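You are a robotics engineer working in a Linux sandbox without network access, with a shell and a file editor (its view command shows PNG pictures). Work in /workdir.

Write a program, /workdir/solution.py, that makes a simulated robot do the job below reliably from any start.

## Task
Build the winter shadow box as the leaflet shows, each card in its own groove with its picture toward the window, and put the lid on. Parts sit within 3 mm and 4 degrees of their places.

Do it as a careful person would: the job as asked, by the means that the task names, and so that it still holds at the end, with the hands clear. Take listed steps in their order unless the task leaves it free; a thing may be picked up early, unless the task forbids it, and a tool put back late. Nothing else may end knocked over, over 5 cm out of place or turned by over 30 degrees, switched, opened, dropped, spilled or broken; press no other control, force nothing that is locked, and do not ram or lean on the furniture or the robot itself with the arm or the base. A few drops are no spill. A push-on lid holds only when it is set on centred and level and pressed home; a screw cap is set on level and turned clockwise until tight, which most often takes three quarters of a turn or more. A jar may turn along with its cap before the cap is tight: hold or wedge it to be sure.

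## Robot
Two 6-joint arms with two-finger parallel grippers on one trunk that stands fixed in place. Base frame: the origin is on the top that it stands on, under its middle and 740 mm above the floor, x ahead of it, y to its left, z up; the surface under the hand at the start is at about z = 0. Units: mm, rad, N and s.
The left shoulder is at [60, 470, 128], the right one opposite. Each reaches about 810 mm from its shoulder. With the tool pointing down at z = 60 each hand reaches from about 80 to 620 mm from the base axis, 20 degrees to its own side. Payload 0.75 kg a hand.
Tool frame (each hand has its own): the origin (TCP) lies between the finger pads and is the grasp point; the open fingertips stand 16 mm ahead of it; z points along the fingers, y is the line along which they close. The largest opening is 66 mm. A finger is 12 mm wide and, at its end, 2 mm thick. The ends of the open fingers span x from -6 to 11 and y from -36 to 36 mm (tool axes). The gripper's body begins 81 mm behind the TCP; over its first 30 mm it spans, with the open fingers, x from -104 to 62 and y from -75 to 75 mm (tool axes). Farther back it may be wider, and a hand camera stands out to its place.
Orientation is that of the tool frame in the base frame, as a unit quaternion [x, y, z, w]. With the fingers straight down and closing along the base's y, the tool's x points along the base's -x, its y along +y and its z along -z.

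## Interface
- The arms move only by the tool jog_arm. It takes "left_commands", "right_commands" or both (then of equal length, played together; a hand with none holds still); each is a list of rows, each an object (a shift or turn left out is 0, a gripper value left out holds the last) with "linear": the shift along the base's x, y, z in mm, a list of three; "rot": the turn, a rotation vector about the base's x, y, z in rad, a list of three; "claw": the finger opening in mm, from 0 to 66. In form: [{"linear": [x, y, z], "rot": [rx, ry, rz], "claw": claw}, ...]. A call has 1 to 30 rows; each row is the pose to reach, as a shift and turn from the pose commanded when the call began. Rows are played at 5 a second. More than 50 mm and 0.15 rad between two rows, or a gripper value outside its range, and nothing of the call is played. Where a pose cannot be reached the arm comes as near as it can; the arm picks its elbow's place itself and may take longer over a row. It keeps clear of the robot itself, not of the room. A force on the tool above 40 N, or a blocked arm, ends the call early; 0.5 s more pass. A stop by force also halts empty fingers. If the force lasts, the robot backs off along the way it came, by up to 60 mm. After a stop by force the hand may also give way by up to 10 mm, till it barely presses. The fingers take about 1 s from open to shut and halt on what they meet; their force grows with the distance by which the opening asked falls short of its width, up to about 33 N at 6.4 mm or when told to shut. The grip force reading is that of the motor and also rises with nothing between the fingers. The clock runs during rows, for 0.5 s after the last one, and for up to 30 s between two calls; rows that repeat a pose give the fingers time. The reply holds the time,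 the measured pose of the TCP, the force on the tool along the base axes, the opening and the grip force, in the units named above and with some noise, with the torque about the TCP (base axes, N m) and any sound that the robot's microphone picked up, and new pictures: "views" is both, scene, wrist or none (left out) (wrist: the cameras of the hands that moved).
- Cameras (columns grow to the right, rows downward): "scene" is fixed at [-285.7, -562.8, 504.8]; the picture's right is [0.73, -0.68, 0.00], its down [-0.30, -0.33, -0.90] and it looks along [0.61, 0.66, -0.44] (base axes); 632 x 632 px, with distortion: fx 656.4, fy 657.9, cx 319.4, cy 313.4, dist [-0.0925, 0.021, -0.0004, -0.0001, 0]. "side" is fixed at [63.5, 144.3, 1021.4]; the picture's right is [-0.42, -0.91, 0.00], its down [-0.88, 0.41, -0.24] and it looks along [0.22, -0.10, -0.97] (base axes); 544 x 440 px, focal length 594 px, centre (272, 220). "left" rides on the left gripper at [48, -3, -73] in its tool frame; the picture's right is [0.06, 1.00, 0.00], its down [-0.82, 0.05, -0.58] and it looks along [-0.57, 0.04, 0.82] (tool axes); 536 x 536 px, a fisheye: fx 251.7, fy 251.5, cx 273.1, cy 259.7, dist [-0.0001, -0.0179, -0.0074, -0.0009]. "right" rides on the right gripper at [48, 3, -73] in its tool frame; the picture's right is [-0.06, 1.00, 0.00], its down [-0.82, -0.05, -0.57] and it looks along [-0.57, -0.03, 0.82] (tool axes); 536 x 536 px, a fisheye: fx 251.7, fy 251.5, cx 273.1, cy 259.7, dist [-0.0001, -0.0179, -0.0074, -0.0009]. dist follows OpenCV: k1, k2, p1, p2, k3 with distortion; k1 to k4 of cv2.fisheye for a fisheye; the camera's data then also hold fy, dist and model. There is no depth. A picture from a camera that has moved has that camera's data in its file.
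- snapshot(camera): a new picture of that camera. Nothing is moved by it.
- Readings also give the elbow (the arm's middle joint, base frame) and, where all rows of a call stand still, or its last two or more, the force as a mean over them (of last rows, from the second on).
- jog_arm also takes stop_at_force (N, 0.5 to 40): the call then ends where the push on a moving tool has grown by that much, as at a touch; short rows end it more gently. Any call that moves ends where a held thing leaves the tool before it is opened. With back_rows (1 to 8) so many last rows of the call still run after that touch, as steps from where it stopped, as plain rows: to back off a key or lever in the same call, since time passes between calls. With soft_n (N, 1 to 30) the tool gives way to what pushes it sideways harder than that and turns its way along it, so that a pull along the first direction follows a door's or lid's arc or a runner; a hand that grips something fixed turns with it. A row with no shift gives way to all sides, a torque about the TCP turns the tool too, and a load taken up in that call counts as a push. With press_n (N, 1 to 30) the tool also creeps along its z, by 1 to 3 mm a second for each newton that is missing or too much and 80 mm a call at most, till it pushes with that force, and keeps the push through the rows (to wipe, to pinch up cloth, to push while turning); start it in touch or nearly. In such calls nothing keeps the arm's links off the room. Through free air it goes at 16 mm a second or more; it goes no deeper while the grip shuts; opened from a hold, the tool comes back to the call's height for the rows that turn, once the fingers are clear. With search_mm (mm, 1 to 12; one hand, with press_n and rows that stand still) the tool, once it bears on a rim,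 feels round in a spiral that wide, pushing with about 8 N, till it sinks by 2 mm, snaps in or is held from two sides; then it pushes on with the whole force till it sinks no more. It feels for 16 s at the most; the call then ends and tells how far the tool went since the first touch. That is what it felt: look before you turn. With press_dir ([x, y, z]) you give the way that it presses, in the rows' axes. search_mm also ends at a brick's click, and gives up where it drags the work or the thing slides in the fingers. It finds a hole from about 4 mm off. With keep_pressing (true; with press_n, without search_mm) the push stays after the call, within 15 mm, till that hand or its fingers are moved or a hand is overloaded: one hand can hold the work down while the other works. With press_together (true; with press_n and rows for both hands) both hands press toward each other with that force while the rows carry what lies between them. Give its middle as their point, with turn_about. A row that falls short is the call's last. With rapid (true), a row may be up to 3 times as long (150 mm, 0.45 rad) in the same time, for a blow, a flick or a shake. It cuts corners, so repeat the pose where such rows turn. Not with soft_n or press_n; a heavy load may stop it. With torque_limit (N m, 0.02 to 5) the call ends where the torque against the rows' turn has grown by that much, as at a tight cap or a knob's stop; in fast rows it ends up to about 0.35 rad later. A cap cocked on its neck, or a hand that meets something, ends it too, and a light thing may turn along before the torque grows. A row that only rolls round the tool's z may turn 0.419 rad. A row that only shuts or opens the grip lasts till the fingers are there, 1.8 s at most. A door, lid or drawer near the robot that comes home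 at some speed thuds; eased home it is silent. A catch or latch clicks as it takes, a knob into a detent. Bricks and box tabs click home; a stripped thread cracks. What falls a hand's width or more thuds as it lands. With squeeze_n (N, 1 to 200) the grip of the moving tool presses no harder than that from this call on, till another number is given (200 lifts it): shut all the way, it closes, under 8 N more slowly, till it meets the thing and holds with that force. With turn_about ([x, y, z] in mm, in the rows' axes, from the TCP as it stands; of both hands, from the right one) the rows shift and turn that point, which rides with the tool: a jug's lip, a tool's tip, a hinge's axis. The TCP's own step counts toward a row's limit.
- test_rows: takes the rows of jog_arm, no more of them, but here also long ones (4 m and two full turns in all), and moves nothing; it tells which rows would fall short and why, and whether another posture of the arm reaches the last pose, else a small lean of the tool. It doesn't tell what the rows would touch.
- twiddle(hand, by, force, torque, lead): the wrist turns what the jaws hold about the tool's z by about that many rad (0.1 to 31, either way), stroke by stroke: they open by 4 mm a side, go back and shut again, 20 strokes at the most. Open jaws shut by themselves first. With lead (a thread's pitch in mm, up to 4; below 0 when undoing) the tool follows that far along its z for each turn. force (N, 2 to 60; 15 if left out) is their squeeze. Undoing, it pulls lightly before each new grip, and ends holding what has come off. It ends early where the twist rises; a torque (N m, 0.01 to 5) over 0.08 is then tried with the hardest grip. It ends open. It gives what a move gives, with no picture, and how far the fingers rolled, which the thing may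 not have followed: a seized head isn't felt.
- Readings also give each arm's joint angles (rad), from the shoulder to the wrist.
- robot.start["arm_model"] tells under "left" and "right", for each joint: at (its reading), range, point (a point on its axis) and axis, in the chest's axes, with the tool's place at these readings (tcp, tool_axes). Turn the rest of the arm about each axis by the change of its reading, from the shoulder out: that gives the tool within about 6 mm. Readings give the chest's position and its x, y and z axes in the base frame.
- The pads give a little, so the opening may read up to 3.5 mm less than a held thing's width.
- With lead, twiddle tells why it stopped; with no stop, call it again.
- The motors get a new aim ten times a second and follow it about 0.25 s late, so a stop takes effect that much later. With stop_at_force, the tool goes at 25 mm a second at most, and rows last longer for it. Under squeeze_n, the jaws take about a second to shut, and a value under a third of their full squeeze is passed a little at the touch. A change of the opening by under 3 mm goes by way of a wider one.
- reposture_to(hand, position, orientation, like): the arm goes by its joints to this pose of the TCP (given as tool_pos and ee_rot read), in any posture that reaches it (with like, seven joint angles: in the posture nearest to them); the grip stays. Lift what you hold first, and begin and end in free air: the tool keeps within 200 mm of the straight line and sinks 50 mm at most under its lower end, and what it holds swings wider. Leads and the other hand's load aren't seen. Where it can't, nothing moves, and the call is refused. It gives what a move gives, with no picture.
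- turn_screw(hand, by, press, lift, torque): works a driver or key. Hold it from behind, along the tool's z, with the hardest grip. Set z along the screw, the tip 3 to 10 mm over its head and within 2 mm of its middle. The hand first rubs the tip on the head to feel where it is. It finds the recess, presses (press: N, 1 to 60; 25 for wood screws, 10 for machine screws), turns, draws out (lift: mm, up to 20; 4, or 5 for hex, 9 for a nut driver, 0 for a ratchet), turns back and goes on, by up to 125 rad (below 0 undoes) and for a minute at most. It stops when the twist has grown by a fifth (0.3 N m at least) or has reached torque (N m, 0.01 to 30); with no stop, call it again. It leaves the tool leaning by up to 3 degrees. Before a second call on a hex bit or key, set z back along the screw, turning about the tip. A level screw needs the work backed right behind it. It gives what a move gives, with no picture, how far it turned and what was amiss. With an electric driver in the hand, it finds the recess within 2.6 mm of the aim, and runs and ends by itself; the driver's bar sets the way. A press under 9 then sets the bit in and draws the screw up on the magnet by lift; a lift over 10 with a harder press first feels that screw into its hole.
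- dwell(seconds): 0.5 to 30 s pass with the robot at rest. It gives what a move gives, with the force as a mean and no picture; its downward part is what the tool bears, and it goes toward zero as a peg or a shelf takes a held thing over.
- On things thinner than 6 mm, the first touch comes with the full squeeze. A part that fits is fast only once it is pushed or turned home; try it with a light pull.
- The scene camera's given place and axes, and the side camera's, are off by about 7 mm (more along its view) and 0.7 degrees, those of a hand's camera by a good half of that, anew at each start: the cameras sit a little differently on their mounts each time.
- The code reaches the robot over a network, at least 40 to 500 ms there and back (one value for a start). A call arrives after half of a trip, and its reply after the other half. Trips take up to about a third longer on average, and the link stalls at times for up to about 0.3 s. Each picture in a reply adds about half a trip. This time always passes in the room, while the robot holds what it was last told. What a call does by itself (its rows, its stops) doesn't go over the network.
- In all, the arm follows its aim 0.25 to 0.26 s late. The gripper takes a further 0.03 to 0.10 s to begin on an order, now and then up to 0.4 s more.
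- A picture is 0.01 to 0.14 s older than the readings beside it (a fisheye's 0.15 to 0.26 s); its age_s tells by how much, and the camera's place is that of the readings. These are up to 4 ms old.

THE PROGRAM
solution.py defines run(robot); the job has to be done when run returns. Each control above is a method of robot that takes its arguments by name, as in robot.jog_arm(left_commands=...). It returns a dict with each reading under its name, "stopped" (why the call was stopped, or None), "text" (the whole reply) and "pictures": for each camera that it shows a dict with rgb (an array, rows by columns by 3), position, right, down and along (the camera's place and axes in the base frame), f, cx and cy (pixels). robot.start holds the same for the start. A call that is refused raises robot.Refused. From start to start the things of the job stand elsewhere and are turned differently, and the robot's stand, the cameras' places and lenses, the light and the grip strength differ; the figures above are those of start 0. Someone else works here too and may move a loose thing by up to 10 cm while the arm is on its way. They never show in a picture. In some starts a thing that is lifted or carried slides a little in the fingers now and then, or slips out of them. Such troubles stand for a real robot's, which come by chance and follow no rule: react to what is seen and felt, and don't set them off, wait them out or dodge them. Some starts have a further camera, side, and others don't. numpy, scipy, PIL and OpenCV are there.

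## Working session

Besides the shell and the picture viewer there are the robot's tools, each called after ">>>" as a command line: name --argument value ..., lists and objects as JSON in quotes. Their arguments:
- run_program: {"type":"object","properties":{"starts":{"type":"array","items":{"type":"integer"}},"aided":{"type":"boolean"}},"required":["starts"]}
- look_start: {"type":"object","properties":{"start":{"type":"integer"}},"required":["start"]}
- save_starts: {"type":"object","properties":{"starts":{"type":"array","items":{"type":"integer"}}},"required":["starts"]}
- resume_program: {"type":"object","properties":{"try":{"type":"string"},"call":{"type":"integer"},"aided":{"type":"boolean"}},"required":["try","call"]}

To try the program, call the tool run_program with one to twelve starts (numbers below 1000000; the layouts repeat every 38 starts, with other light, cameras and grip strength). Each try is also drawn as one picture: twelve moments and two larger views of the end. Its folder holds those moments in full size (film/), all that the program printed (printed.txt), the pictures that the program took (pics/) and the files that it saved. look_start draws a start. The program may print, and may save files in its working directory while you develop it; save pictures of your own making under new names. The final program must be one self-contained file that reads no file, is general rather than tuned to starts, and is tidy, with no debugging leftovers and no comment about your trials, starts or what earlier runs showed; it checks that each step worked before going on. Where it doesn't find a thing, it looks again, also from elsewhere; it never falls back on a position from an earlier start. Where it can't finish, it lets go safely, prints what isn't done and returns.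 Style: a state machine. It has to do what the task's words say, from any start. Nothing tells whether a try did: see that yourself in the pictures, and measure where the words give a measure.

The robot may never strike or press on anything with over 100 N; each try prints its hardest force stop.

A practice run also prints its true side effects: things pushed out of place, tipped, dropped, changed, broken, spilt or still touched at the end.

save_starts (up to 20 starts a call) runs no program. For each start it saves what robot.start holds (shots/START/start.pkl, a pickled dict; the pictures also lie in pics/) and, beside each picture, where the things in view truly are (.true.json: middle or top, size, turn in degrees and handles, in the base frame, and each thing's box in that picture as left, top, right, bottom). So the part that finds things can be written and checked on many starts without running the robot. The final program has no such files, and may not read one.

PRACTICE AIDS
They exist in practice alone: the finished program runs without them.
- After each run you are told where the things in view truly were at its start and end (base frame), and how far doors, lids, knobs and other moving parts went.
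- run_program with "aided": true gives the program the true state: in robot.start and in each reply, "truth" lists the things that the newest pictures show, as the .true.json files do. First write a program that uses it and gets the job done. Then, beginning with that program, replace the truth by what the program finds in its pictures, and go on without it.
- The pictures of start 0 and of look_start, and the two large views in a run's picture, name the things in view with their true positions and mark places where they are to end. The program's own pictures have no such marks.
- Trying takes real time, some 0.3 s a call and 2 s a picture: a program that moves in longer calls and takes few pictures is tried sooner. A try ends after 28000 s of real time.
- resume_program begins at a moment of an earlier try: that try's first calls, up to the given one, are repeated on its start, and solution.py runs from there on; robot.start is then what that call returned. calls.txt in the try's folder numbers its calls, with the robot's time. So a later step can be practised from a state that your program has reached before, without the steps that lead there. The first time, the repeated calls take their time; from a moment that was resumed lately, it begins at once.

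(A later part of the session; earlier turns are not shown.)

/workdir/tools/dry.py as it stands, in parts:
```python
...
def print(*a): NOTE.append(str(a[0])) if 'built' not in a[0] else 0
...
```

View /workdir/v/a.png

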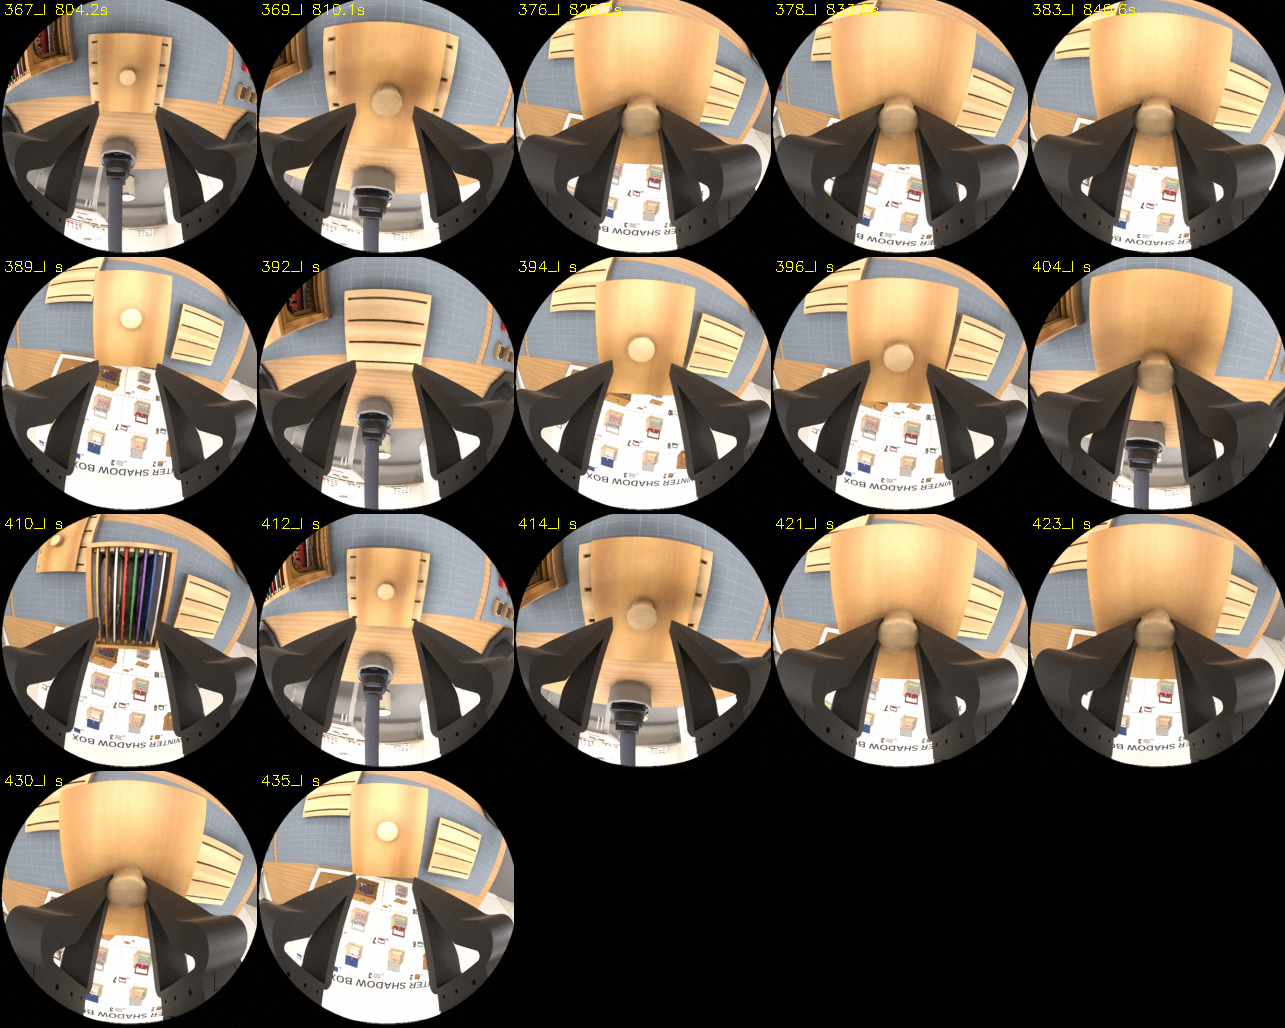

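>>> run_program --starts '[99,101,102,103,104,105,106,107,108,109,110,111]'

```text
start 99: the program ran to its end; ended at 763 s after 383 calls; force stops 0; side effects: none; picture: runs/034_start99/film.png
truly, at the start (base frame, mm): shadow box case middle [291.0, 142.0, 67.0], turned -72.0 degrees; foil card middle [347.0, 372.0, 61.0], turned -83.0 degrees; sky card middle [218.0, -39.0, 61.0], turned -89.0 degrees; mountain card middle [228.0, 358.0, 61.0], turned -83.0 degrees; forest card middle [298.0, -38.0, 61.0], turned -89.0 degrees; village card middle [307.0, 368.0, 61.0], turned -83.0 degrees; snowman card middle [178.0, -40.0, 61.0], turned -89.0 degrees; tree card middle [258.0, -39.0, 61.0], turned -89.0 degrees; arch card middle [267.0, 363.0, 61.0], turned -83.0 degrees; shadow box lid middle [421.0, -184.0, 17.0], turned -13.0 degrees; slotted rack middle [237.0, -39.0, 10.0], turned -89.0 degrees; slotted rack middle [289.0, 365.0, 10.0], turned -83.0 degrees; leaflet middle [567.0, 174.0, 131.0], turned -91.0 degrees; lock bar middle [337.0, -324.0, 10.0], turned -90.0 degrees; letter u block middle [222.0, -331.0, 12.0], turned -93.0 degrees; spacing block middle [297.0, -393.0, 9.0], turned -95.0 degrees
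truly, at the end (base frame, mm): shadow box case middle [291.0, 141.0, 67.0], turned -72.0 degrees; foil card middle [328.0, 152.0, 75.0], turned -72.0 degrees; sky card middle [317.0, 149.0, 75.0], turned -72.0 degrees; mountain card middle [307.0, 145.0, 75.0], turned -72.0 degrees; forest card middle [296.0, 142.0, 75.0], turned -72.0 degrees; village card middle [285.0, 139.0, 75.0], turned -72.0 degrees; snowman card middle [275.0, 136.0, 75.0], turned -72.0 degrees; tree card middle [264.0, 132.0, 75.0], turned -72.0 degrees; arch card middle [254.0, 129.0, 75.0], turned -72.0 degrees; shadow box lid middle [291.0, 141.0, 145.0], turned -72.0 degrees; letter i block middle [220.0, -454.0, 12.0], turned -90.0 degrees; letter e block middle [302.0, -450.0, 12.0], turned -92.0 degrees; letter r block middle [222.0, -393.0, 12.0], turned -97.0 degrees; steel chase middle [262.0, -610.0, 8.0], turned -90.0 degrees; spacing block middle [297.0, -393.0, 9.0], turned -95.0 degrees; letter h block middle [377.0, -451.0, 12.0], turned -91.0 degrees
The shadow box is built and closed.

start 101: the program ran to its end; ended at 717 s after 332 calls; force stops 0; side effects: none; picture: runs/034_start101/film.png
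truly, at the start (base frame, mm): shadow box case middle [267.0, 175.0, 66.0], turned 176.0 degrees; foil card middle [378.0, 331.0, 61.0], turned -111.0 degrees; sky card middle [398.0, -35.0, 61.0], turned -99.0 degrees; mountain card middle [266.0, 374.0, 61.0], turned -111.0 degrees; forest card middle [477.0, -47.0, 61.0], turned -99.0 degrees; village card middle [341.0, 345.0, 61.0], turned -111.0 degrees; snowman card middle [359.0, -29.0, 61.0], turned -99.0 degrees; tree card middle [438.0, -41.0, 61.0], turned -99.0 degrees; arch card middle [303.0, 360.0, 61.0], turned -111.0 degrees; shadow box lid middle [406.0, -227.0, 17.0], turned -179.0 degrees; slotted rack middle [416.0, -38.0, 10.0], turned -99.0 degrees; slotted rack middle [323.0, 352.0, 10.0], turned -111.0 degrees; leaflet middle [633.0, 150.0, 131.0], turned -90.0 degrees; lock bar middle [387.0, -324.0, 10.0], turned -90.0 degrees; letter u block middle [272.0, -331.0, 12.0], turned -93.0 degrees; spacing block middle [347.0, -393.0, 9.0], turned -95.0 degrees
truly, at the end (base frame, mm): shadow box case middle [267.0, 175.0, 66.0], turned 176.0 degrees; foil card middle [265.0, 137.0, 74.0], turned 176.0 degrees; sky card middle [266.0, 147.0, 74.0], turned 176.0 degrees; mountain card middle [267.0, 158.0, 74.0], turned 176.0 degrees; forest card middle [267.0, 169.0, 74.0], turned 176.0 degrees; village card middle [268.0, 181.0, 74.0], turned 176.0 degrees; snowman card middle [268.0, 191.0, 74.0], turned 176.0 degrees; tree card middle [269.0, 202.0, 74.0], turned 176.0 degrees; arch card middle [270.0, 213.0, 74.0], turned 176.0 degrees; shadow box lid middle [267.0, 174.0, 144.0], turned -4.0 degrees; letter i block middle [270.0, -454.0, 12.0], turned -90.0 degrees; letter r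 block middle [272.0, -393.0, 12.0], turned -97.0 degrees; letter e block middle [352.0, -450.0, 12.0], turned -92.0 degrees; steel chase middle [312.0, -610.0, 8.0], turned -90.0 degrees; spacing block middle [347.0, -393.0, 9.0], turned -95.0 degrees; slotted rack middle [322.0, 353.0, 10.0], turned -111.0 degrees
The shadow box is built and closed.

start 102: the program ran to its end; ended at 628 s after 328 calls; force stops 0; side effects: none; picture: runs/034_start102/film.png
truly, at the start (base frame, mm): shadow box case middle [346.0, 195.0, 67.0], turned 19.0 degrees; foil card middle [290.0, 372.0, 61.0], turned -127.0 degrees; sky card middle [302.0, 14.0, 61.0], turned -81.0 degrees; mountain card middle [194.0, 445.0, 61.0], turned -127.0 degrees; forest card middle [381.0, 27.0, 61.0], turned -81.0 degrees; village card middle [258.0, 396.0, 61.0], turned -127.0 degrees; snowman card middle [263.0, 8.0, 61.0], turned -81.0 degrees; tree card middle [342.0, 21.0, 61.0], turned -81.0 degrees; arch card middle [226.0, 421.0, 61.0], turned -127.0 degrees; shadow box lid middle [233.0, -166.0, 17.0], turned -7.0 degrees; letter i block middle [270.0, -404.0, 12.0], turned -90.0 degrees; letter e block middle [351.0, -400.0, 12.0], turned -92.0 degrees; steel chase middle [312.0, -560.0, 8.0], turned -90.0 degrees; letter r block middle [272.0, -343.0, 12.0], turned -97.0 degrees; spacing block middle [347.0, -343.0, 9.0], turned -95.0 degrees; letter h block middle [427.0, -401.0, 12.0], turned -91.0 degrees
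truly, at the end (base frame, mm): shadow box case middle [345.0, 193.0, 67.0], turned 17.0 degrees; foil card middle [334.0, 230.0, 75.0], turned 17.0 degrees; sky card middle [337.0, 219.0, 75.0], turned 17.0 degrees; mountain card middle [341.0, 209.0, 75.0], turned 17.0 degrees; forest card middle [344.0, 199.0, 75.0], turned 18.0 degrees; village card middle [347.0, 188.0, 75.0], turned 18.0 degrees; snowman card middle [350.0, 177.0, 75.0], turned 17.0 degrees; tree card middle [353.0, 167.0, 75.0], turned 17.0 degrees; arch card middle [357.0, 157.0, 75.0], turned 17.0 degrees; shadow box lid middle [345.0, 193.0, 145.0], turned -163.0 degrees; letter i block middle [270.0, -404.0, 12.0], turned -90.0 degrees; steel chase middle [312.0, -560.0, 8.0], turned -90.0 degrees; slotted rack middle [242.0, 408.0, 10.0], turned -128.0 degrees; letter e block middle [351.0, -400.0, 12.0], turned -92.0 degrees; letter r block middle [272.0, -343.0, 12.0], turned -97.0 degrees; spacing block middle [347.0, -343.0, 9.0], turned -95.0 degrees
The shadow box is built and closed.

start 103: the program ran to its end; ended at 855 s after 389 calls; force stops 0; side effects: none; picture: runs/034_start103/film.png
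truly, at the start (base frame, mm): shadow box case middle [285.0, 89.0, 67.0], turned -74.0 degrees; foil card middle [334.0, 306.0, 61.0], turned -97.0 degrees; sky card middle [264.0, -87.0, 61.0], turned -90.0 degrees; mountain card middle [215.0, 321.0, 61.0], turned -97.0 degrees; forest card middle [344.0, -87.0, 61.0], turned -90.0 degrees; village card middle [294.0, 311.0, 61.0], turned -97.0 degrees; snowman card middle [224.0, -87.0, 61.0], turned -90.0 degrees; tree card middle [304.0, -87.0, 61.0], turned -90.0 degrees; arch card middle [254.0, 316.0, 61.0], turned -97.0 degrees; shadow box lid middle [243.0, -275.0, 17.0], turned 176.0 degrees; slotted rack middle [282.0, -87.0, 10.0], turned -90.0 degrees; slotted rack middle [276.0, 313.0, 10.0], turned -97.0 degrees; leaflet middle [581.0, 41.0, 131.0], turned -90.0 degrees; lock bar middle [337.0, -374.0, 10.0], turned -90.0 degrees; letter u block middle [222.0, -381.0, 12.0], turned -93.0 degrees; letter e block middle [376.0, -442.0, 12.0], turned -87.0 degrees
truly, at the end (base frame, mm): shadow box case middle [286.0, 91.0, 67.0], turned -73.0 degrees; foil card middle [322.0, 103.0, 75.0], turned -73.0 degrees; sky card middle [313.0, 100.0, 75.0], turned -73.0 degrees; mountain card middle [302.0, 96.0, 75.0], turned -73.0 degrees; forest card middle [291.0, 93.0, 75.0], turned -73.0 degrees; village card middle [281.0, 89.0, 75.0], turned -73.0 degrees; snowman card middle [270.0, 86.0, 75.0], turned -73.0 degrees; tree card middle [260.0, 83.0, 75.0], turned -73.0 degrees; arch card middle [249.0, 80.0, 75.0], turned -73.0 degrees; shadow box lid middle [286.0, 92.0, 145.0], turned 107.0 degrees; letter i block middle [220.0, -504.0, 12.0], turned -90.0 degrees; letter r block middle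 [222.0, -443.0, 12.0], turned -97.0 degrees; letter e block middle [302.0, -500.0, 12.0], turned -92.0 degrees; spacing block middle [297.0, -443.0, 9.0], turned -95.0 degrees; letter u block middle [222.0, -381.0, 12.0], turned -93.0 degrees; letter h block middle [377.0, -501.0, 12.0], turned -91.0 degrees
setback: the lid is not home
The shadow box is built and closed.

start 104: the program ran to its end; ended at 674 s after 334 calls; force stops 0; side effects: none; picture: runs/034_start104/film.png
truly, at the start (base frame, mm): shadow box case middle [238.0, 172.0, 67.0], turned -10.0 degrees; foil card middle [313.0, 348.0, 61.0], turned -113.0 degrees; sky card middle [208.0, -17.0, 61.0], turned -78.0 degrees; mountain card middle [204.0, 392.0, 61.0], turned -113.0 degrees; forest card middle [287.0, 0.0, 61.0], turned -78.0 degrees; village card middle [277.0, 363.0, 61.0], turned -113.0 degrees; snowman card middle [170.0, -26.0, 61.0], turned -78.0 degrees; tree card middle [248.0, -9.0, 61.0], turned -78.0 degrees; arch card middle [239.0, 379.0, 61.0], turned -113.0 degrees; shadow box lid middle [292.0, -204.0, 17.0], turned -73.0 degrees; letter h block middle [377.0, -451.0, 12.0], turned -91.0 degrees; letter e block middle [376.0, -392.0, 12.0], turned -87.0 degrees; letter e block middle [301.0, -450.0, 12.0], turned -92.0 degrees; spacing block middle [297.0, -393.0, 9.0], turned -95.0 degrees; leaflet middle [576.0, -610.0, 131.0], turned -90.0 degrees; spacing bar middle [379.0, -610.0, 8.0], turned -90.0 degrees
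truly, at the end (base frame, mm): shadow box case middle [238.0, 172.0, 67.0], turned -10.0 degrees; foil card middle [245.0, 210.0, 75.0], turned -10.0 degrees; sky card middle [244.0, 199.0, 75.0], turned -10.0 degrees; mountain card middle [241.0, 188.0, 75.0], turned -10.0 degrees; forest card middle [239.0, 178.0, 75.0], turned -10.0 degrees; village card middle [237.0, 166.0, 75.0], turned -10.0 degrees; snowman card middle [235.0, 156.0, 75.0], turned -10.0 degrees; tree card middle [234.0, 145.0, 75.0], turned -10.0 degrees; arch card middle [231.0, 135.0, 75.0], turned -10.0 degrees; shadow box lid middle [239.0, 172.0, 145.0], turned -10.0 degrees; letter i block middle [220.0, -454.0, 12.0], turned -90.0 degrees; letter e block middle [301.0, -450.0, 12.0], turned -92.0 degrees; steel chase middle [262.0, -610.0, 8.0], turned -90.0 degrees; letter r block middle [222.0, -393.0, 12.0], turned -97.0 degrees; spacing block middle [297.0, -393.0, 9.0], turned -95.0 degrees; letter h block middle [377.0, -451.0, 12.0], turned -91.0 degrees
The shadow box is built and closed.

start 105: the program ran to its end; ended at 583 s after 307 calls; force stops 0; side effects: none; picture: runs/034_start105/film.png
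truly, at the start (base frame, mm): shadow box case middle [190.0, 136.0, 66.0], turned -155.0 degrees; foil card middle [469.0, 199.0, 61.0], turned -108.0 degrees; sky card middle [266.0, -63.0, 61.0], turned -97.0 degrees; mountain card middle [355.0, 237.0, 61.0], turned -108.0 degrees; forest card middle [345.0, -72.0, 61.0], turned -97.0 degrees; village card middle [431.0, 211.0, 61.0], turned -108.0 degrees; snowman card middle [226.0, -58.0, 61.0], turned -97.0 degrees; tree card middle [306.0, -67.0, 61.0], turned -97.0 degrees; arch card middle [393.0, 224.0, 61.0], turned -108.0 degrees; shadow box lid middle [333.0, -218.0, 17.0], turned -3.0 degrees; slotted rack middle [284.0, -65.0, 10.0], turned -97.0 degrees; slotted rack middle [413.0, 217.0, 10.0], turned -108.0 degrees; lock bar middle [387.0, -324.0, 10.0], turned -90.0 degrees; letter u block middle [272.0, -331.0, 12.0], turned -93.0 degrees; leaflet middle [625.0, 151.0, 131.0], turned -91.0 degrees; spacing block middle [347.0, -393.0, 9.0], turned -95.0 degrees
truly, at the end (base frame, mm): shadow box case middle [189.0, 136.0, 66.0], turned -155.0 degrees; foil card middle [204.0, 100.0, 74.0], turned -155.0 degrees; sky card middle [200.0, 111.0, 74.0], turned -155.0 degrees; mountain card middle [195.0, 121.0, 74.0], turned -155.0 degrees; forest card middle [191.0, 131.0, 74.0], turned -155.0 degrees; village card middle [186.0, 141.0, 74.0], turned -155.0 degrees; snowman card middle [181.0, 151.0, 74.0], turned -155.0 degrees; tree card middle [177.0, 161.0, 74.0], turned -155.0 degrees; arch card middle [172.0, 170.0, 74.0], turned -155.0 degrees; shadow box lid middle [188.0, 136.0, 144.0], turned -155.0 degrees; letter i block middle [270.0, -454.0, 12.0], turned -90.0 degrees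; letter e block middle [352.0, -450.0, 12.0], turned -92.0 degrees; letter r block middle [272.0, -393.0, 12.0], turned -97.0 degrees; steel chase middle [312.0, -610.0, 8.0], turned -90.0 degrees; spacing block middle [347.0, -393.0, 9.0], turned -95.0 degrees; letter u block middle [272.0, -331.0, 12.0], turned -93.0 degrees
The shadow box is built and closed.

start 106: the program ran to its end; ended at 655 s after 305 calls; force stops 0; side effects: none; picture: runs/034_start106/film.png
truly, at the start (base frame, mm): shadow box case middle [242.0, 79.0, 67.0], turned -88.0 degrees; foil card middle [376.0, 307.0, 61.0], turned -83.0 degrees; sky card middle [251.0, -95.0, 61.0], turned -88.0 degrees; mountain card middle [257.0, 291.0, 61.0], turned -83.0 degrees; forest card middle [331.0, -93.0, 61.0], turned -88.0 degrees; village card middle [336.0, 302.0, 61.0], turned -83.0 degrees; snowman card middle [212.0, -97.0, 61.0], turned -88.0 degrees; tree card middle [292.0, -94.0, 61.0], turned -88.0 degrees; arch card middle [296.0, 297.0, 61.0], turned -83.0 degrees; shadow box lid middle [228.0, -255.0, 17.0], turned 11.0 degrees; slotted rack middle [318.0, 299.0, 10.0], turned -83.0 degrees; slotted rack middle [270.0, -95.0, 10.0], turned -88.0 degrees; leaflet middle [555.0, 95.0, 131.0], turned -93.0 degrees; lock bar middle [337.0, -374.0, 10.0], turned -90.0 degrees; letter u block middle [222.0, -381.0, 12.0], turned -93.0 degrees
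truly, at the end (base frame, mm): shadow box case middle [243.0, 82.0, 67.0], turned -87.0 degrees; foil card middle [281.0, 84.0, 75.0], turned -87.0 degrees; sky card middle [270.0, 84.0, 75.0], turned -87.0 degrees; mountain card middle [259.0, 83.0, 75.0], turned -87.0 degrees; forest card middle [248.0, 82.0, 75.0], turned -87.0 degrees; village card middle [237.0, 81.0, 75.0], turned -87.0 degrees; snowman card middle [226.0, 81.0, 75.0], turned -87.0 degrees; tree card middle [215.0, 80.0, 75.0], turned -87.0 degrees; arch card middle [204.0, 80.0, 75.0], turned -87.0 degrees; shadow box lid middle [243.0, 81.0, 145.0], turned 94.0 degrees; letter i block middle [220.0, -504.0, 12.0], turned -90.0 degrees; letter e block middle [301.0, -500.0, 12.0], turned -92.0 degrees; letter r block middle [222.0, -443.0, 12.0], turned -97.0 degrees; spacing block middle [297.0, -443.0, 9.0], turned -95.0 degrees; letter u block middle [222.0, -381.0, 12.0], turned -93.0 degrees; letter h block middle [377.0, -501.0, 12.0], turned -91.0 degrees
The shadow box is built and closed.

start 107: the program ran to its end; ended at 817 s after 392 calls; force stops 0; side effects: none; picture: runs/034_start107/film.png
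truly, at the start (base frame, mm): shadow box case middle [308.0, 98.0, 67.0], turned -56.0 degrees; foil card middle [358.0, 351.0, 61.0], turned -61.0 degrees; sky card middle [263.0, -87.0, 61.0], turned -90.0 degrees; mountain card middle [253.0, 293.0, 61.0], turned -61.0 degrees; forest card middle [343.0, -87.0, 61.0], turned -90.0 degrees; village card middle [323.0, 332.0, 61.0], turned -61.0 degrees; snowman card middle [224.0, -87.0, 61.0], turned -90.0 degrees; tree card middle [304.0, -87.0, 61.0], turned -90.0 degrees; arch card middle [288.0, 312.0, 61.0], turned -61.0 degrees; shadow box lid middle [93.0, -161.0, 15.0], turned -8.0 degrees; slotted rack middle [282.0, -87.0, 10.0], turned -90.0 degrees; leaflet middle [561.0, -7.0, 131.0], turned -87.0 degrees; slotted rack middle [307.0, 323.0, 10.0], turned -61.0 degrees; lock bar middle [337.0, -374.0, 10.0], turned -90.0 degrees; letter u block middle [222.0, -381.0, 12.0], turned -93.0 degrees; letter e block middle [376.0, -442.0, 12.0], turned -87.0 degrees
truly, at the end (base frame, mm): shadow box case middle [308.0, 101.0, 67.0], turned -57.0 degrees; foil card middle [340.0, 122.0, 75.0], turned -57.0 degrees; sky card middle [331.0, 116.0, 75.0], turned -57.0 degrees; mountain card middle [322.0, 110.0, 75.0], turned -57.0 degrees; forest card middle [312.0, 105.0, 75.0], turned -57.0 degrees; village card middle [303.0, 98.0, 75.0], turned -57.0 degrees; snowman card middle [294.0, 92.0, 75.0], turned -57.0 degrees; tree card middle [285.0, 86.0, 75.0], turned -57.0 degrees; arch card middle [275.0, 80.0, 75.0], turned -57.0 degrees; shadow box lid middle [308.0, 101.0, 145.0], turned -56.0 degrees; letter i block middle [220.0, -504.0, 12.0], turned -90.0 degrees; letter e block middle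 [301.0, -500.0, 12.0], turned -92.0 degrees; letter r block middle [222.0, -443.0, 12.0], turned -97.0 degrees; spacing block middle [297.0, -443.0, 9.0], turned -95.0 degrees; letter h block middle [377.0, -501.0, 12.0], turned -91.0 degrees; letter u block middle [222.0, -381.0, 12.0], turned -93.0 degrees
The shadow box is built and closed.

start 108: the program ran to its end; ended at 999 s after 437 calls; force stops 0; side effects: none; picture: runs/034_start108/film.png
truly, at the start (base frame, mm): shadow box case middle [332.0, 91.0, 67.0], turned -171.0 degrees; foil card middle [399.0, 274.0, 61.0], turned -118.0 degrees; sky card middle [250.0, -90.0, 61.0], turned -89.0 degrees; mountain card middle [294.0, 331.0, 61.0], turned -118.0 degrees; forest card middle [330.0, -89.0, 61.0], turned -89.0 degrees; village card middle [364.0, 293.0, 61.0], turned -118.0 degrees; snowman card middle [210.0, -91.0, 61.0], turned -89.0 degrees; tree card middle [290.0, -90.0, 61.0], turned -89.0 degrees; arch card middle [329.0, 312.0, 61.0], turned -118.0 degrees; shadow box lid middle [175.0, -270.0, 17.0], turned 9.0 degrees; slotted rack middle [268.0, -90.0, 10.0], turned -89.0 degrees; slotted rack middle [348.0, 302.0, 10.0], turned -118.0 degrees; leaflet middle [567.0, 75.0, 131.0], turned -89.0 degrees; letter u block middle [222.0, -381.0, 12.0], turned -93.0 degrees; lock bar middle [337.0, -374.0, 10.0], turned -90.0 degrees; spacing block middle [297.0, -443.0, 9.0], turned -95.0 degrees
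truly, at the end (base frame, mm): shadow box case middle [331.0, 89.0, 67.0], turned -171.0 degrees; foil card middle [337.0, 51.0, 75.0], turned -171.0 degrees; sky card middle [335.0, 62.0, 75.0], turned -171.0 degrees; mountain card middle [333.0, 72.0, 75.0], turned -171.0 degrees; forest card middle [332.0, 84.0, 75.0], turned -171.0 degrees; village card middle [329.0, 94.0, 75.0], turned -171.0 degrees; snowman card middle [328.0, 105.0, 75.0], turned -171.0 degrees; tree card middle [327.0, 116.0, 75.0], turned -171.0 degrees; arch card middle [325.0, 126.0, 75.0], turned -171.0 degrees; shadow box lid middle [331.0, 89.0, 145.0], turned 9.0 degrees; letter i block middle [220.0, -504.0, 12.0], turned -90.0 degrees; letter r block middle [222.0, -443.0, 12.0], turned -97.0 degrees; letter e block middle [302.0, -500.0, 12.0], turned -92.0 degrees; spacing block middle [297.0, -443.0, 9.0], turned -95.0 degrees; letter u block middle [222.0, -381.0, 12.0], turned -93.0 degrees; letter h block middle [377.0, -501.0, 12.0], turned -91.0 degrees
The shadow box is built and closed.

start 109: the program ran to its end; ended at 598 s after 314 calls; force stops 0; side effects: none; picture: runs/034_start109/film.png
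truly, at the start (base frame, mm): shadow box case middle [237.0, 91.0, 67.0], turned -82.0 degrees; foil card middle [202.0, 262.0, 61.0], turned -114.0 degrees; sky card middle [227.0, -101.0, 61.0], turned -95.0 degrees; mountain card middle [92.0, 312.0, 59.0], turned -114.0 degrees; forest card middle [307.0, -108.0, 61.0], turned -95.0 degrees; village card middle [165.0, 279.0, 61.0], turned -114.0 degrees; snowman card middle [187.0, -98.0, 61.0], turned -95.0 degrees; tree card middle [267.0, -105.0, 61.0], turned -95.0 degrees; arch card middle [128.0, 296.0, 60.0], turned -114.0 degrees; shadow box lid middle [310.0, -257.0, 17.0], turned 176.0 degrees; letter e block middle [376.0, -442.0, 12.0], turned -87.0 degrees; letter h block middle [377.0, -501.0, 12.0], turned -91.0 degrees; letter e block middle [301.0, -500.0, 12.0], turned -92.0 degrees; lock bar middle [337.0, -374.0, 10.0], turned -90.0 degrees; spacing block middle [297.0, -443.0, 9.0], turned -95.0 degrees; leaflet middle [576.0, -660.0, 131.0], turned -90.0 degrees
truly, at the end (base frame, mm): shadow box case middle [237.0, 91.0, 67.0], turned -81.0 degrees; foil card middle [276.0, 96.0, 75.0], turned -81.0 degrees; sky card middle [264.0, 95.0, 75.0], turned -81.0 degrees; mountain card middle [253.0, 93.0, 75.0], turned -81.0 degrees; forest card middle [242.0, 91.0, 75.0], turned -81.0 degrees; village card middle [232.0, 89.0, 75.0], turned -81.0 degrees; snowman card middle [220.0, 88.0, 75.0], turned -81.0 degrees; tree card middle [210.0, 86.0, 75.0], turned -81.0 degrees; arch card middle [199.0, 85.0, 75.0], turned -81.0 degrees; shadow box lid middle [237.0, 91.0, 145.0], turned 99.0 degrees; letter i block middle [220.0, -504.0, 12.0], turned -90.0 degrees; letter e block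 middle [301.0, -500.0, 12.0], turned -92.0 degrees; letter r block middle [222.0, -443.0, 12.0], turned -97.0 degrees; spacing block middle [297.0, -443.0, 9.0], turned -95.0 degrees; letter u block middle [222.0, -381.0, 12.0], turned -93.0 degrees; letter h block middle [377.0, -501.0, 12.0], turned -91.0 degrees
The shadow box is built and closed.

start 110: the program ran to its end; ended at 581 s after 308 calls; force stops 0; side effects: none; picture: runs/034_start110/film.png
truly, at the start (base frame, mm): shadow box case middle [232.0, 98.0, 67.0], turned -59.0 degrees; foil card middle [325.0, 285.0, 61.0], turned -121.0 degrees; sky card middle [249.0, -84.0, 61.0], turned -93.0 degrees; mountain card middle [223.0, 347.0, 61.0], turned -121.0 degrees; forest card middle [329.0, -88.0, 61.0], turned -93.0 degrees; village card middle [291.0, 306.0, 61.0], turned -121.0 degrees; snowman card middle [209.0, -83.0, 61.0], turned -93.0 degrees; tree card middle [289.0, -86.0, 61.0], turned -93.0 degrees; arch card middle [257.0, 327.0, 61.0], turned -121.0 degrees; shadow box lid middle [79.0, -214.0, 15.0], turned 97.0 degrees; slotted rack middle [268.0, -85.0, 10.0], turned -93.0 degrees; slotted rack middle [275.0, 315.0, 10.0], turned -121.0 degrees; leaflet middle [560.0, 129.0, 131.0], turned -88.0 degrees; lock bar middle [337.0, -374.0, 10.0], turned -90.0 degrees; letter u block middle [222.0, -381.0, 12.0], turned -93.0 degrees
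truly, at the end (base frame, mm): shadow box case middle [228.0, 98.0, 67.0], turned -60.0 degrees; foil card middle [262.0, 117.0, 75.0], turned -60.0 degrees; sky card middle [252.0, 112.0, 75.0], turned -60.0 degrees; mountain card middle [242.0, 107.0, 75.0], turned -60.0 degrees; forest card middle [233.0, 101.0, 75.0], turned -60.0 degrees; village card middle [223.0, 96.0, 75.0], turned -61.0 degrees; snowman card middle [214.0, 90.0, 75.0], turned -60.0 degrees; tree card middle [204.0, 85.0, 75.0], turned -60.0 degrees; arch card middle [194.0, 79.0, 75.0], turned -60.0 degrees; shadow box lid middle [228.0, 98.0, 145.0], turned 120.0 degrees; letter i block middle [220.0, -504.0, 12.0], turned -90.0 degrees; letter e block middle [301.0, -500.0, 12.0], turned -92.0 degrees; letter r block middle [222.0, -443.0, 12.0], turned -97.0 degrees; spacing block middle [297.0, -443.0, 9.0], turned -95.0 degrees; letter h block middle [377.0, -501.0, 12.0], turned -91.0 degrees; letter u block middle [222.0, -381.0, 12.0], turned -93.0 degrees
The shadow box is built and closed.

start 111: the program ran to its end; ended at 611 s after 320 calls; force stops 0; side effects: none; picture: runs/034_start111/film.png
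truly, at the start (base frame, mm): shadow box case middle [363.0, 188.0, 67.0], turned 3.0 degrees; foil card middle [346.0, 398.0, 61.0], turned -89.0 degrees; sky card middle [219.0, 25.0, 61.0], turned -98.0 degrees; mountain card middle [224.0, 395.0, 61.0], turned -89.0 degrees; forest card middle [298.0, 14.0, 61.0], turned -98.0 degrees; village card middle [307.0, 397.0, 61.0], turned -89.0 degrees; snowman card middle [179.0, 30.0, 61.0], turned -98.0 degrees; tree card middle [258.0, 20.0, 61.0], turned -98.0 degrees; arch card middle [265.0, 395.0, 61.0], turned -89.0 degrees; shadow box lid middle [200.0, -153.0, 17.0], turned 17.0 degrees; letter i block middle [270.0, -404.0, 12.0], turned -90.0 degrees; letter e block middle [351.0, -400.0, 12.0], turned -92.0 degrees; steel chase middle [312.0, -560.0, 8.0], turned -90.0 degrees; slotted rack middle [287.0, 396.0, 10.0], turned -89.0 degrees; letter r block middle [272.0, -343.0, 12.0], turned -97.0 degrees; spacing block middle [347.0, -343.0, 9.0], turned -95.0 degrees
truly, at the end (base frame, mm): shadow box case middle [364.0, 190.0, 67.0], turned 2.0 degrees; foil card middle [363.0, 228.0, 75.0], turned 2.0 degrees; sky card middle [363.0, 218.0, 75.0], turned 2.0 degrees; mountain card middle [363.0, 206.0, 75.0], turned 2.0 degrees; forest card middle [364.0, 195.0, 75.0], turned 2.0 degrees; village card middle [365.0, 185.0, 75.0], turned 2.0 degrees; snowman card middle [365.0, 174.0, 75.0], turned 2.0 degrees; tree card middle [365.0, 163.0, 75.0], turned 2.0 degrees; arch card middle [366.0, 152.0, 75.0], turned 2.0 degrees; shadow box lid middle [364.0, 190.0, 145.0], turned 2.0 degrees; letter i block middle [270.0, -404.0, 12.0], turned -90.0 degrees; steel chase middle [312.0, -560.0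, 8.0], turned -90.0 degrees; slotted rack middle [286.0, 396.0, 10.0], turned -89.0 degrees; letter e block middle [351.0, -400.0, 12.0], turned -92.0 degrees; letter r block middle [272.0, -343.0, 12.0], turned -97.0 degrees; spacing block middle [347.0, -343.0, 9.0], turned -95.0 degrees
The shadow box is built and closed.
```

```bash
cd /workdir && cmp solution.py v/solution_033.py && echo same; python3 -c "
import json; d=json.load(open('runs/033_start88/pics/389_left.json')); print({k:(v if not isinstance(v,list) else '..') for k,v in d.items()})"; ls runs/034_start103/pics/*.png | tail -16 | xargs -n1 basename | tr '\n' ' '; echo; for r in 033_start88 034_start103; do wc -l runs/$r/calls.txt; tail -3 runs/$r/calls.txt; awk '{print $4}' runs/$r/calls.txt | sort | uniq -c; done; ls runs/033_start88/pics/*.png | wc -l; ls runs/033_start88/pics/*.png | head -40 | xargs -n1 basename | tr '\n' ' '
```

```text
same
{'position': '..', 'right': '..', 'down': '..', 'along': '..', 'f': 251.7, 'cx': 273.1, 'cy': 259.7, 'fy': 251.5, 'dist': '..', 'model': 'fisheye', 'age_s': 0.185}
367_right.png 374_right.png 376_right.png 387_right.png 392_right.png 395_left.png 398_left.png 400_left.png 406_left.png 412_left.png 416_left.png 418_left.png 425_left.png 427_left.png 432_left.png 438_left.png 
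386 runs/033_start88/calls.txt
384 842.6 s jog_arm
385 843.7 s jog_arm
386 848.2 s jog_arm
    384 jog_arm
      2 reposture_to
389 runs/034_start103/calls.txt
387 848.7 s jog_arm
388 849.8 s jog_arm
389 855.0 s jog_arm
    387 jog_arm
      2 reposture_to
122
000_left.png 000_right.png 000_scene.png 000_side.png 002_left.png 004_right.png 007_left.png 009_left.png 012_left.png 015_left.png 018_left.png 020_left.png 023_left.png 027_right.png 029_right.png 034_left.png 037_left.png 040_left.png 043_left.png 048_right.png 050_right.png 054_left.png 057_left.png 066_left.png 068_left.png 072_left.png 076_right.png 077_left.png 081_left.png 083_left.png 087_left.png 091_left.png 094_left.png 102_left.png 104_left.png 106_left.png 114_left.png 116_left.png 119_left.png 121_left.png 
```

```bash
cd /workdir && for r in 033_start88 034_start103; do python3 - $r <<'EOF'
import sys
L=[l.split() for l in open(f'/workdir/runs/{sys.argv[1]}/calls.txt')]
T=[float(l[1]) for l in L]
print(sys.argv[1],' '.join(f'{L[i][0]}:{T[i]-T[i-1]:.1f}' for i in range(len(L)-62,len(L))))
EOF
done; cat > exp/null.py <<'EOF'
def run(robot):
    robot.dwell(seconds=0.5)
EOF
```

```text
033_start88 325:1.8 326:1.6 327:4.0 328:6.0 329:0.9 330:2.3 331:1.0 332:2.2 333:3.0 334:5.0 335:1.8 336:1.0 337:2.4 338:1.8 339:2.0 340:1.8 341:1.0 342:7.5 343:4.2 344:0.9 345:6.2 346:1.0 347:1.5 348:1.0 349:2.1 350:1.8 351:1.8 352:1.3 353:6.8 354:1.0 355:1.0 356:2.4 357:1.8 358:1.6 359:2.0 360:6.1 361:1.1 362:6.4 363:0.9 364:2.8 365:0.9 366:2.9 367:1.8 368:1.7 369:4.2 370:6.0 371:1.0 372:2.2 373:1.0 374:2.2 375:1.3 376:1.4 377:3.0 378:4.8 379:1.6 380:1.0 381:1.5 382:1.6 383:1.9 384:2.0 385:1.1 386:4.5
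034_start103 328:1.0 329:2.3 330:1.1 331:2.0 332:1.4 333:1.4 334:1.3 335:1.4 336:1.4 337:3.0 338:5.0 339:2.0 340:1.0 341:2.6 342:1.6 343:2.0 344:2.4 345:1.0 346:6.1 347:6.7 348:1.0 349:3.6 350:1.0 351:1.6 352:1.0 353:2.1 354:1.8 355:1.8 356:1.4 357:4.0 358:1.1 359:2.6 360:1.8 361:1.8 362:2.0 363:4.1 364:1.1 365:7.0 366:2.6 367:0.9 368:2.8 369:1.0 370:2.2 371:1.8 372:1.8 373:4.0 374:6.9 375:2.6 376:1.0 377:2.3 378:1.0 379:2.2 380:3.0 381:4.9 382:1.6 383:1.0 384:1.8 385:2.9 386:2.0 387:2.3 388:1.1 389:5.2
```

```bash
cd /workdir && cp exp/null.py solution.py && cat solution.py
```

```text
def run(robot):
    robot.dwell(seconds=0.5)
```

>>> resume_program --try "033_start88" --call 341

```text
start 88: the program ran to its end; ended at 737 s after 1 calls; force stops 0; side effects: none; picture: runs/035_start88/film.png
truly, at the start (base frame, mm): shadow box case middle [312.0, 143.0, 67.0], turned 11.0 degrees; foil card middle [382.0, 346.0, 61.0], turned -85.0 degrees; sky card middle [200.0, -22.0, 61.0], turned -91.0 degrees; mountain card middle [263.0, 336.0, 61.0], turned -85.0 degrees; forest card middle [280.0, -23.0, 61.0], turned -91.0 degrees; village card middle [342.0, 343.0, 61.0], turned -85.0 degrees; snowman card middle [161.0, -21.0, 61.0], turned -91.0 degrees; tree card middle [241.0, -22.0, 61.0], turned -91.0 degrees; arch card middle [302.0, 339.0, 61.0], turned -85.0 degrees; shadow box lid middle [250.0, -201.0, 17.0], turned 93.0 degrees; letter e block middle [301.0, -450.0, 12.0], turned -92.0 degrees; letter h block middle [377.0, -451.0, 12.0], turned -91.0 degrees; letter i block middle [220.0, -454.0, 12.0], turned -90.0 degrees; spacing block middle [297.0, -393.0, 9.0], turned -95.0 degrees; letter e block middle [376.0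, -392.0, 12.0], turned -87.0 degrees; letter r block middle [222.0, -393.0, 12.0], turned -97.0 degrees
truly, at the end (base frame, mm): shadow box case middle [313.0, 145.0, 67.0], turned 8.0 degrees; foil card middle [308.0, 183.0, 75.0], turned 8.0 degrees; sky card middle [309.0, 172.0, 75.0], turned 8.0 degrees; mountain card middle [310.0, 162.0, 75.0], turned 8.0 degrees; forest card middle [312.0, 151.0, 75.0], turned 8.0 degrees; village card middle [313.0, 140.0, 75.0], turned 8.0 degrees; snowman card middle [315.0, 129.0, 75.0], turned 8.0 degrees; tree card middle [317.0, 118.0, 75.0], turned 8.0 degrees; arch card middle [318.0, 107.0, 75.0], turned 8.0 degrees; shadow box lid middle [315.0, 146.0, 148.0], turned -172.0 degrees; leaflet middle [553.0, 166.0, 131.0], turned -91.0 degrees; slotted rack middle [321.0, 341.0, 10.0], turned -85.0 degrees; slotted rack middle [219.0, -22.0, 10.0], turned -91.0 degrees; letter i block middle [220.0, -454.0, 12.0], turned -90.0 degrees; letter e block middle [301.0, -450.0, 12.0], turned -92.0 degrees; letter r block middle [222.0, -393.0, 12.0], turned -97.0 degrees
```

>>> resume_program --try "034_start103" --call 345

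```text
start 103: the program ran to its end; ended at 744 s after 1 calls; force stops 0; side effects: none; picture: runs/036_start103/film.png
truly, at the start (base frame, mm): shadow box case middle [285.0, 89.0, 67.0], turned -74.0 degrees; foil card middle [334.0, 306.0, 61.0], turned -97.0 degrees; sky card middle [264.0, -87.0, 61.0], turned -90.0 degrees; mountain card middle [215.0, 321.0, 61.0], turned -97.0 degrees; forest card middle [344.0, -87.0, 61.0], turned -90.0 degrees; village card middle [294.0, 311.0, 61.0], turned -97.0 degrees; snowman card middle [224.0, -87.0, 61.0], turned -90.0 degrees; tree card middle [304.0, -87.0, 61.0], turned -90.0 degrees; arch card middle [254.0, 316.0, 61.0], turned -97.0 degrees; shadow box lid middle [243.0, -275.0, 17.0], turned 176.0 degrees; slotted rack middle [282.0, -87.0, 10.0], turned -90.0 degrees; slotted rack middle [276.0, 313.0, 10.0], turned -97.0 degrees; leaflet middle [581.0, 41.0, 131.0], turned -90.0 degrees; lock bar middle [337.0, -374.0, 10.0], turned -90.0 degrees; letter u block middle [222.0, -381.0, 12.0], turned -93.0 degrees; letter e block middle [376.0, -442.0, 12.0], turned -87.0 degrees
truly, at the end (base frame, mm): shadow box case middle [286.0, 91.0, 67.0], turned -72.0 degrees; foil card middle [322.0, 103.0, 75.0], turned -72.0 degrees; sky card middle [312.0, 100.0, 75.0], turned -72.0 degrees; mountain card middle [301.0, 96.0, 75.0], turned -72.0 degrees; forest card middle [290.0, 93.0, 75.0], turned -72.0 degrees; village card middle [280.0, 89.0, 75.0], turned -72.0 degrees; snowman card middle [270.0, 86.0, 75.0], turned -72.0 degrees; tree card middle [259.0, 83.0, 75.0], turned -72.0 degrees; arch card middle [249.0, 80.0, 75.0], turned -72.0 degrees; shadow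 box lid middle [289.0, 92.0, 148.0], turned -72.0 degrees; slotted rack middle [282.0, -87.0, 10.0], turned -90.0 degrees; leaflet middle [581.0, 41.0, 131.0], turned -90.0 degrees; slotted rack middle [275.0, 314.0, 10.0], turned -97.0 degrees
```

```bash
cd /workdir && cp v/solution_033.py solution.py && wc -l solution.py && ls runs | tail -3
```

```text
2128 solution.py
034_start99
035_start88
036_start103
```

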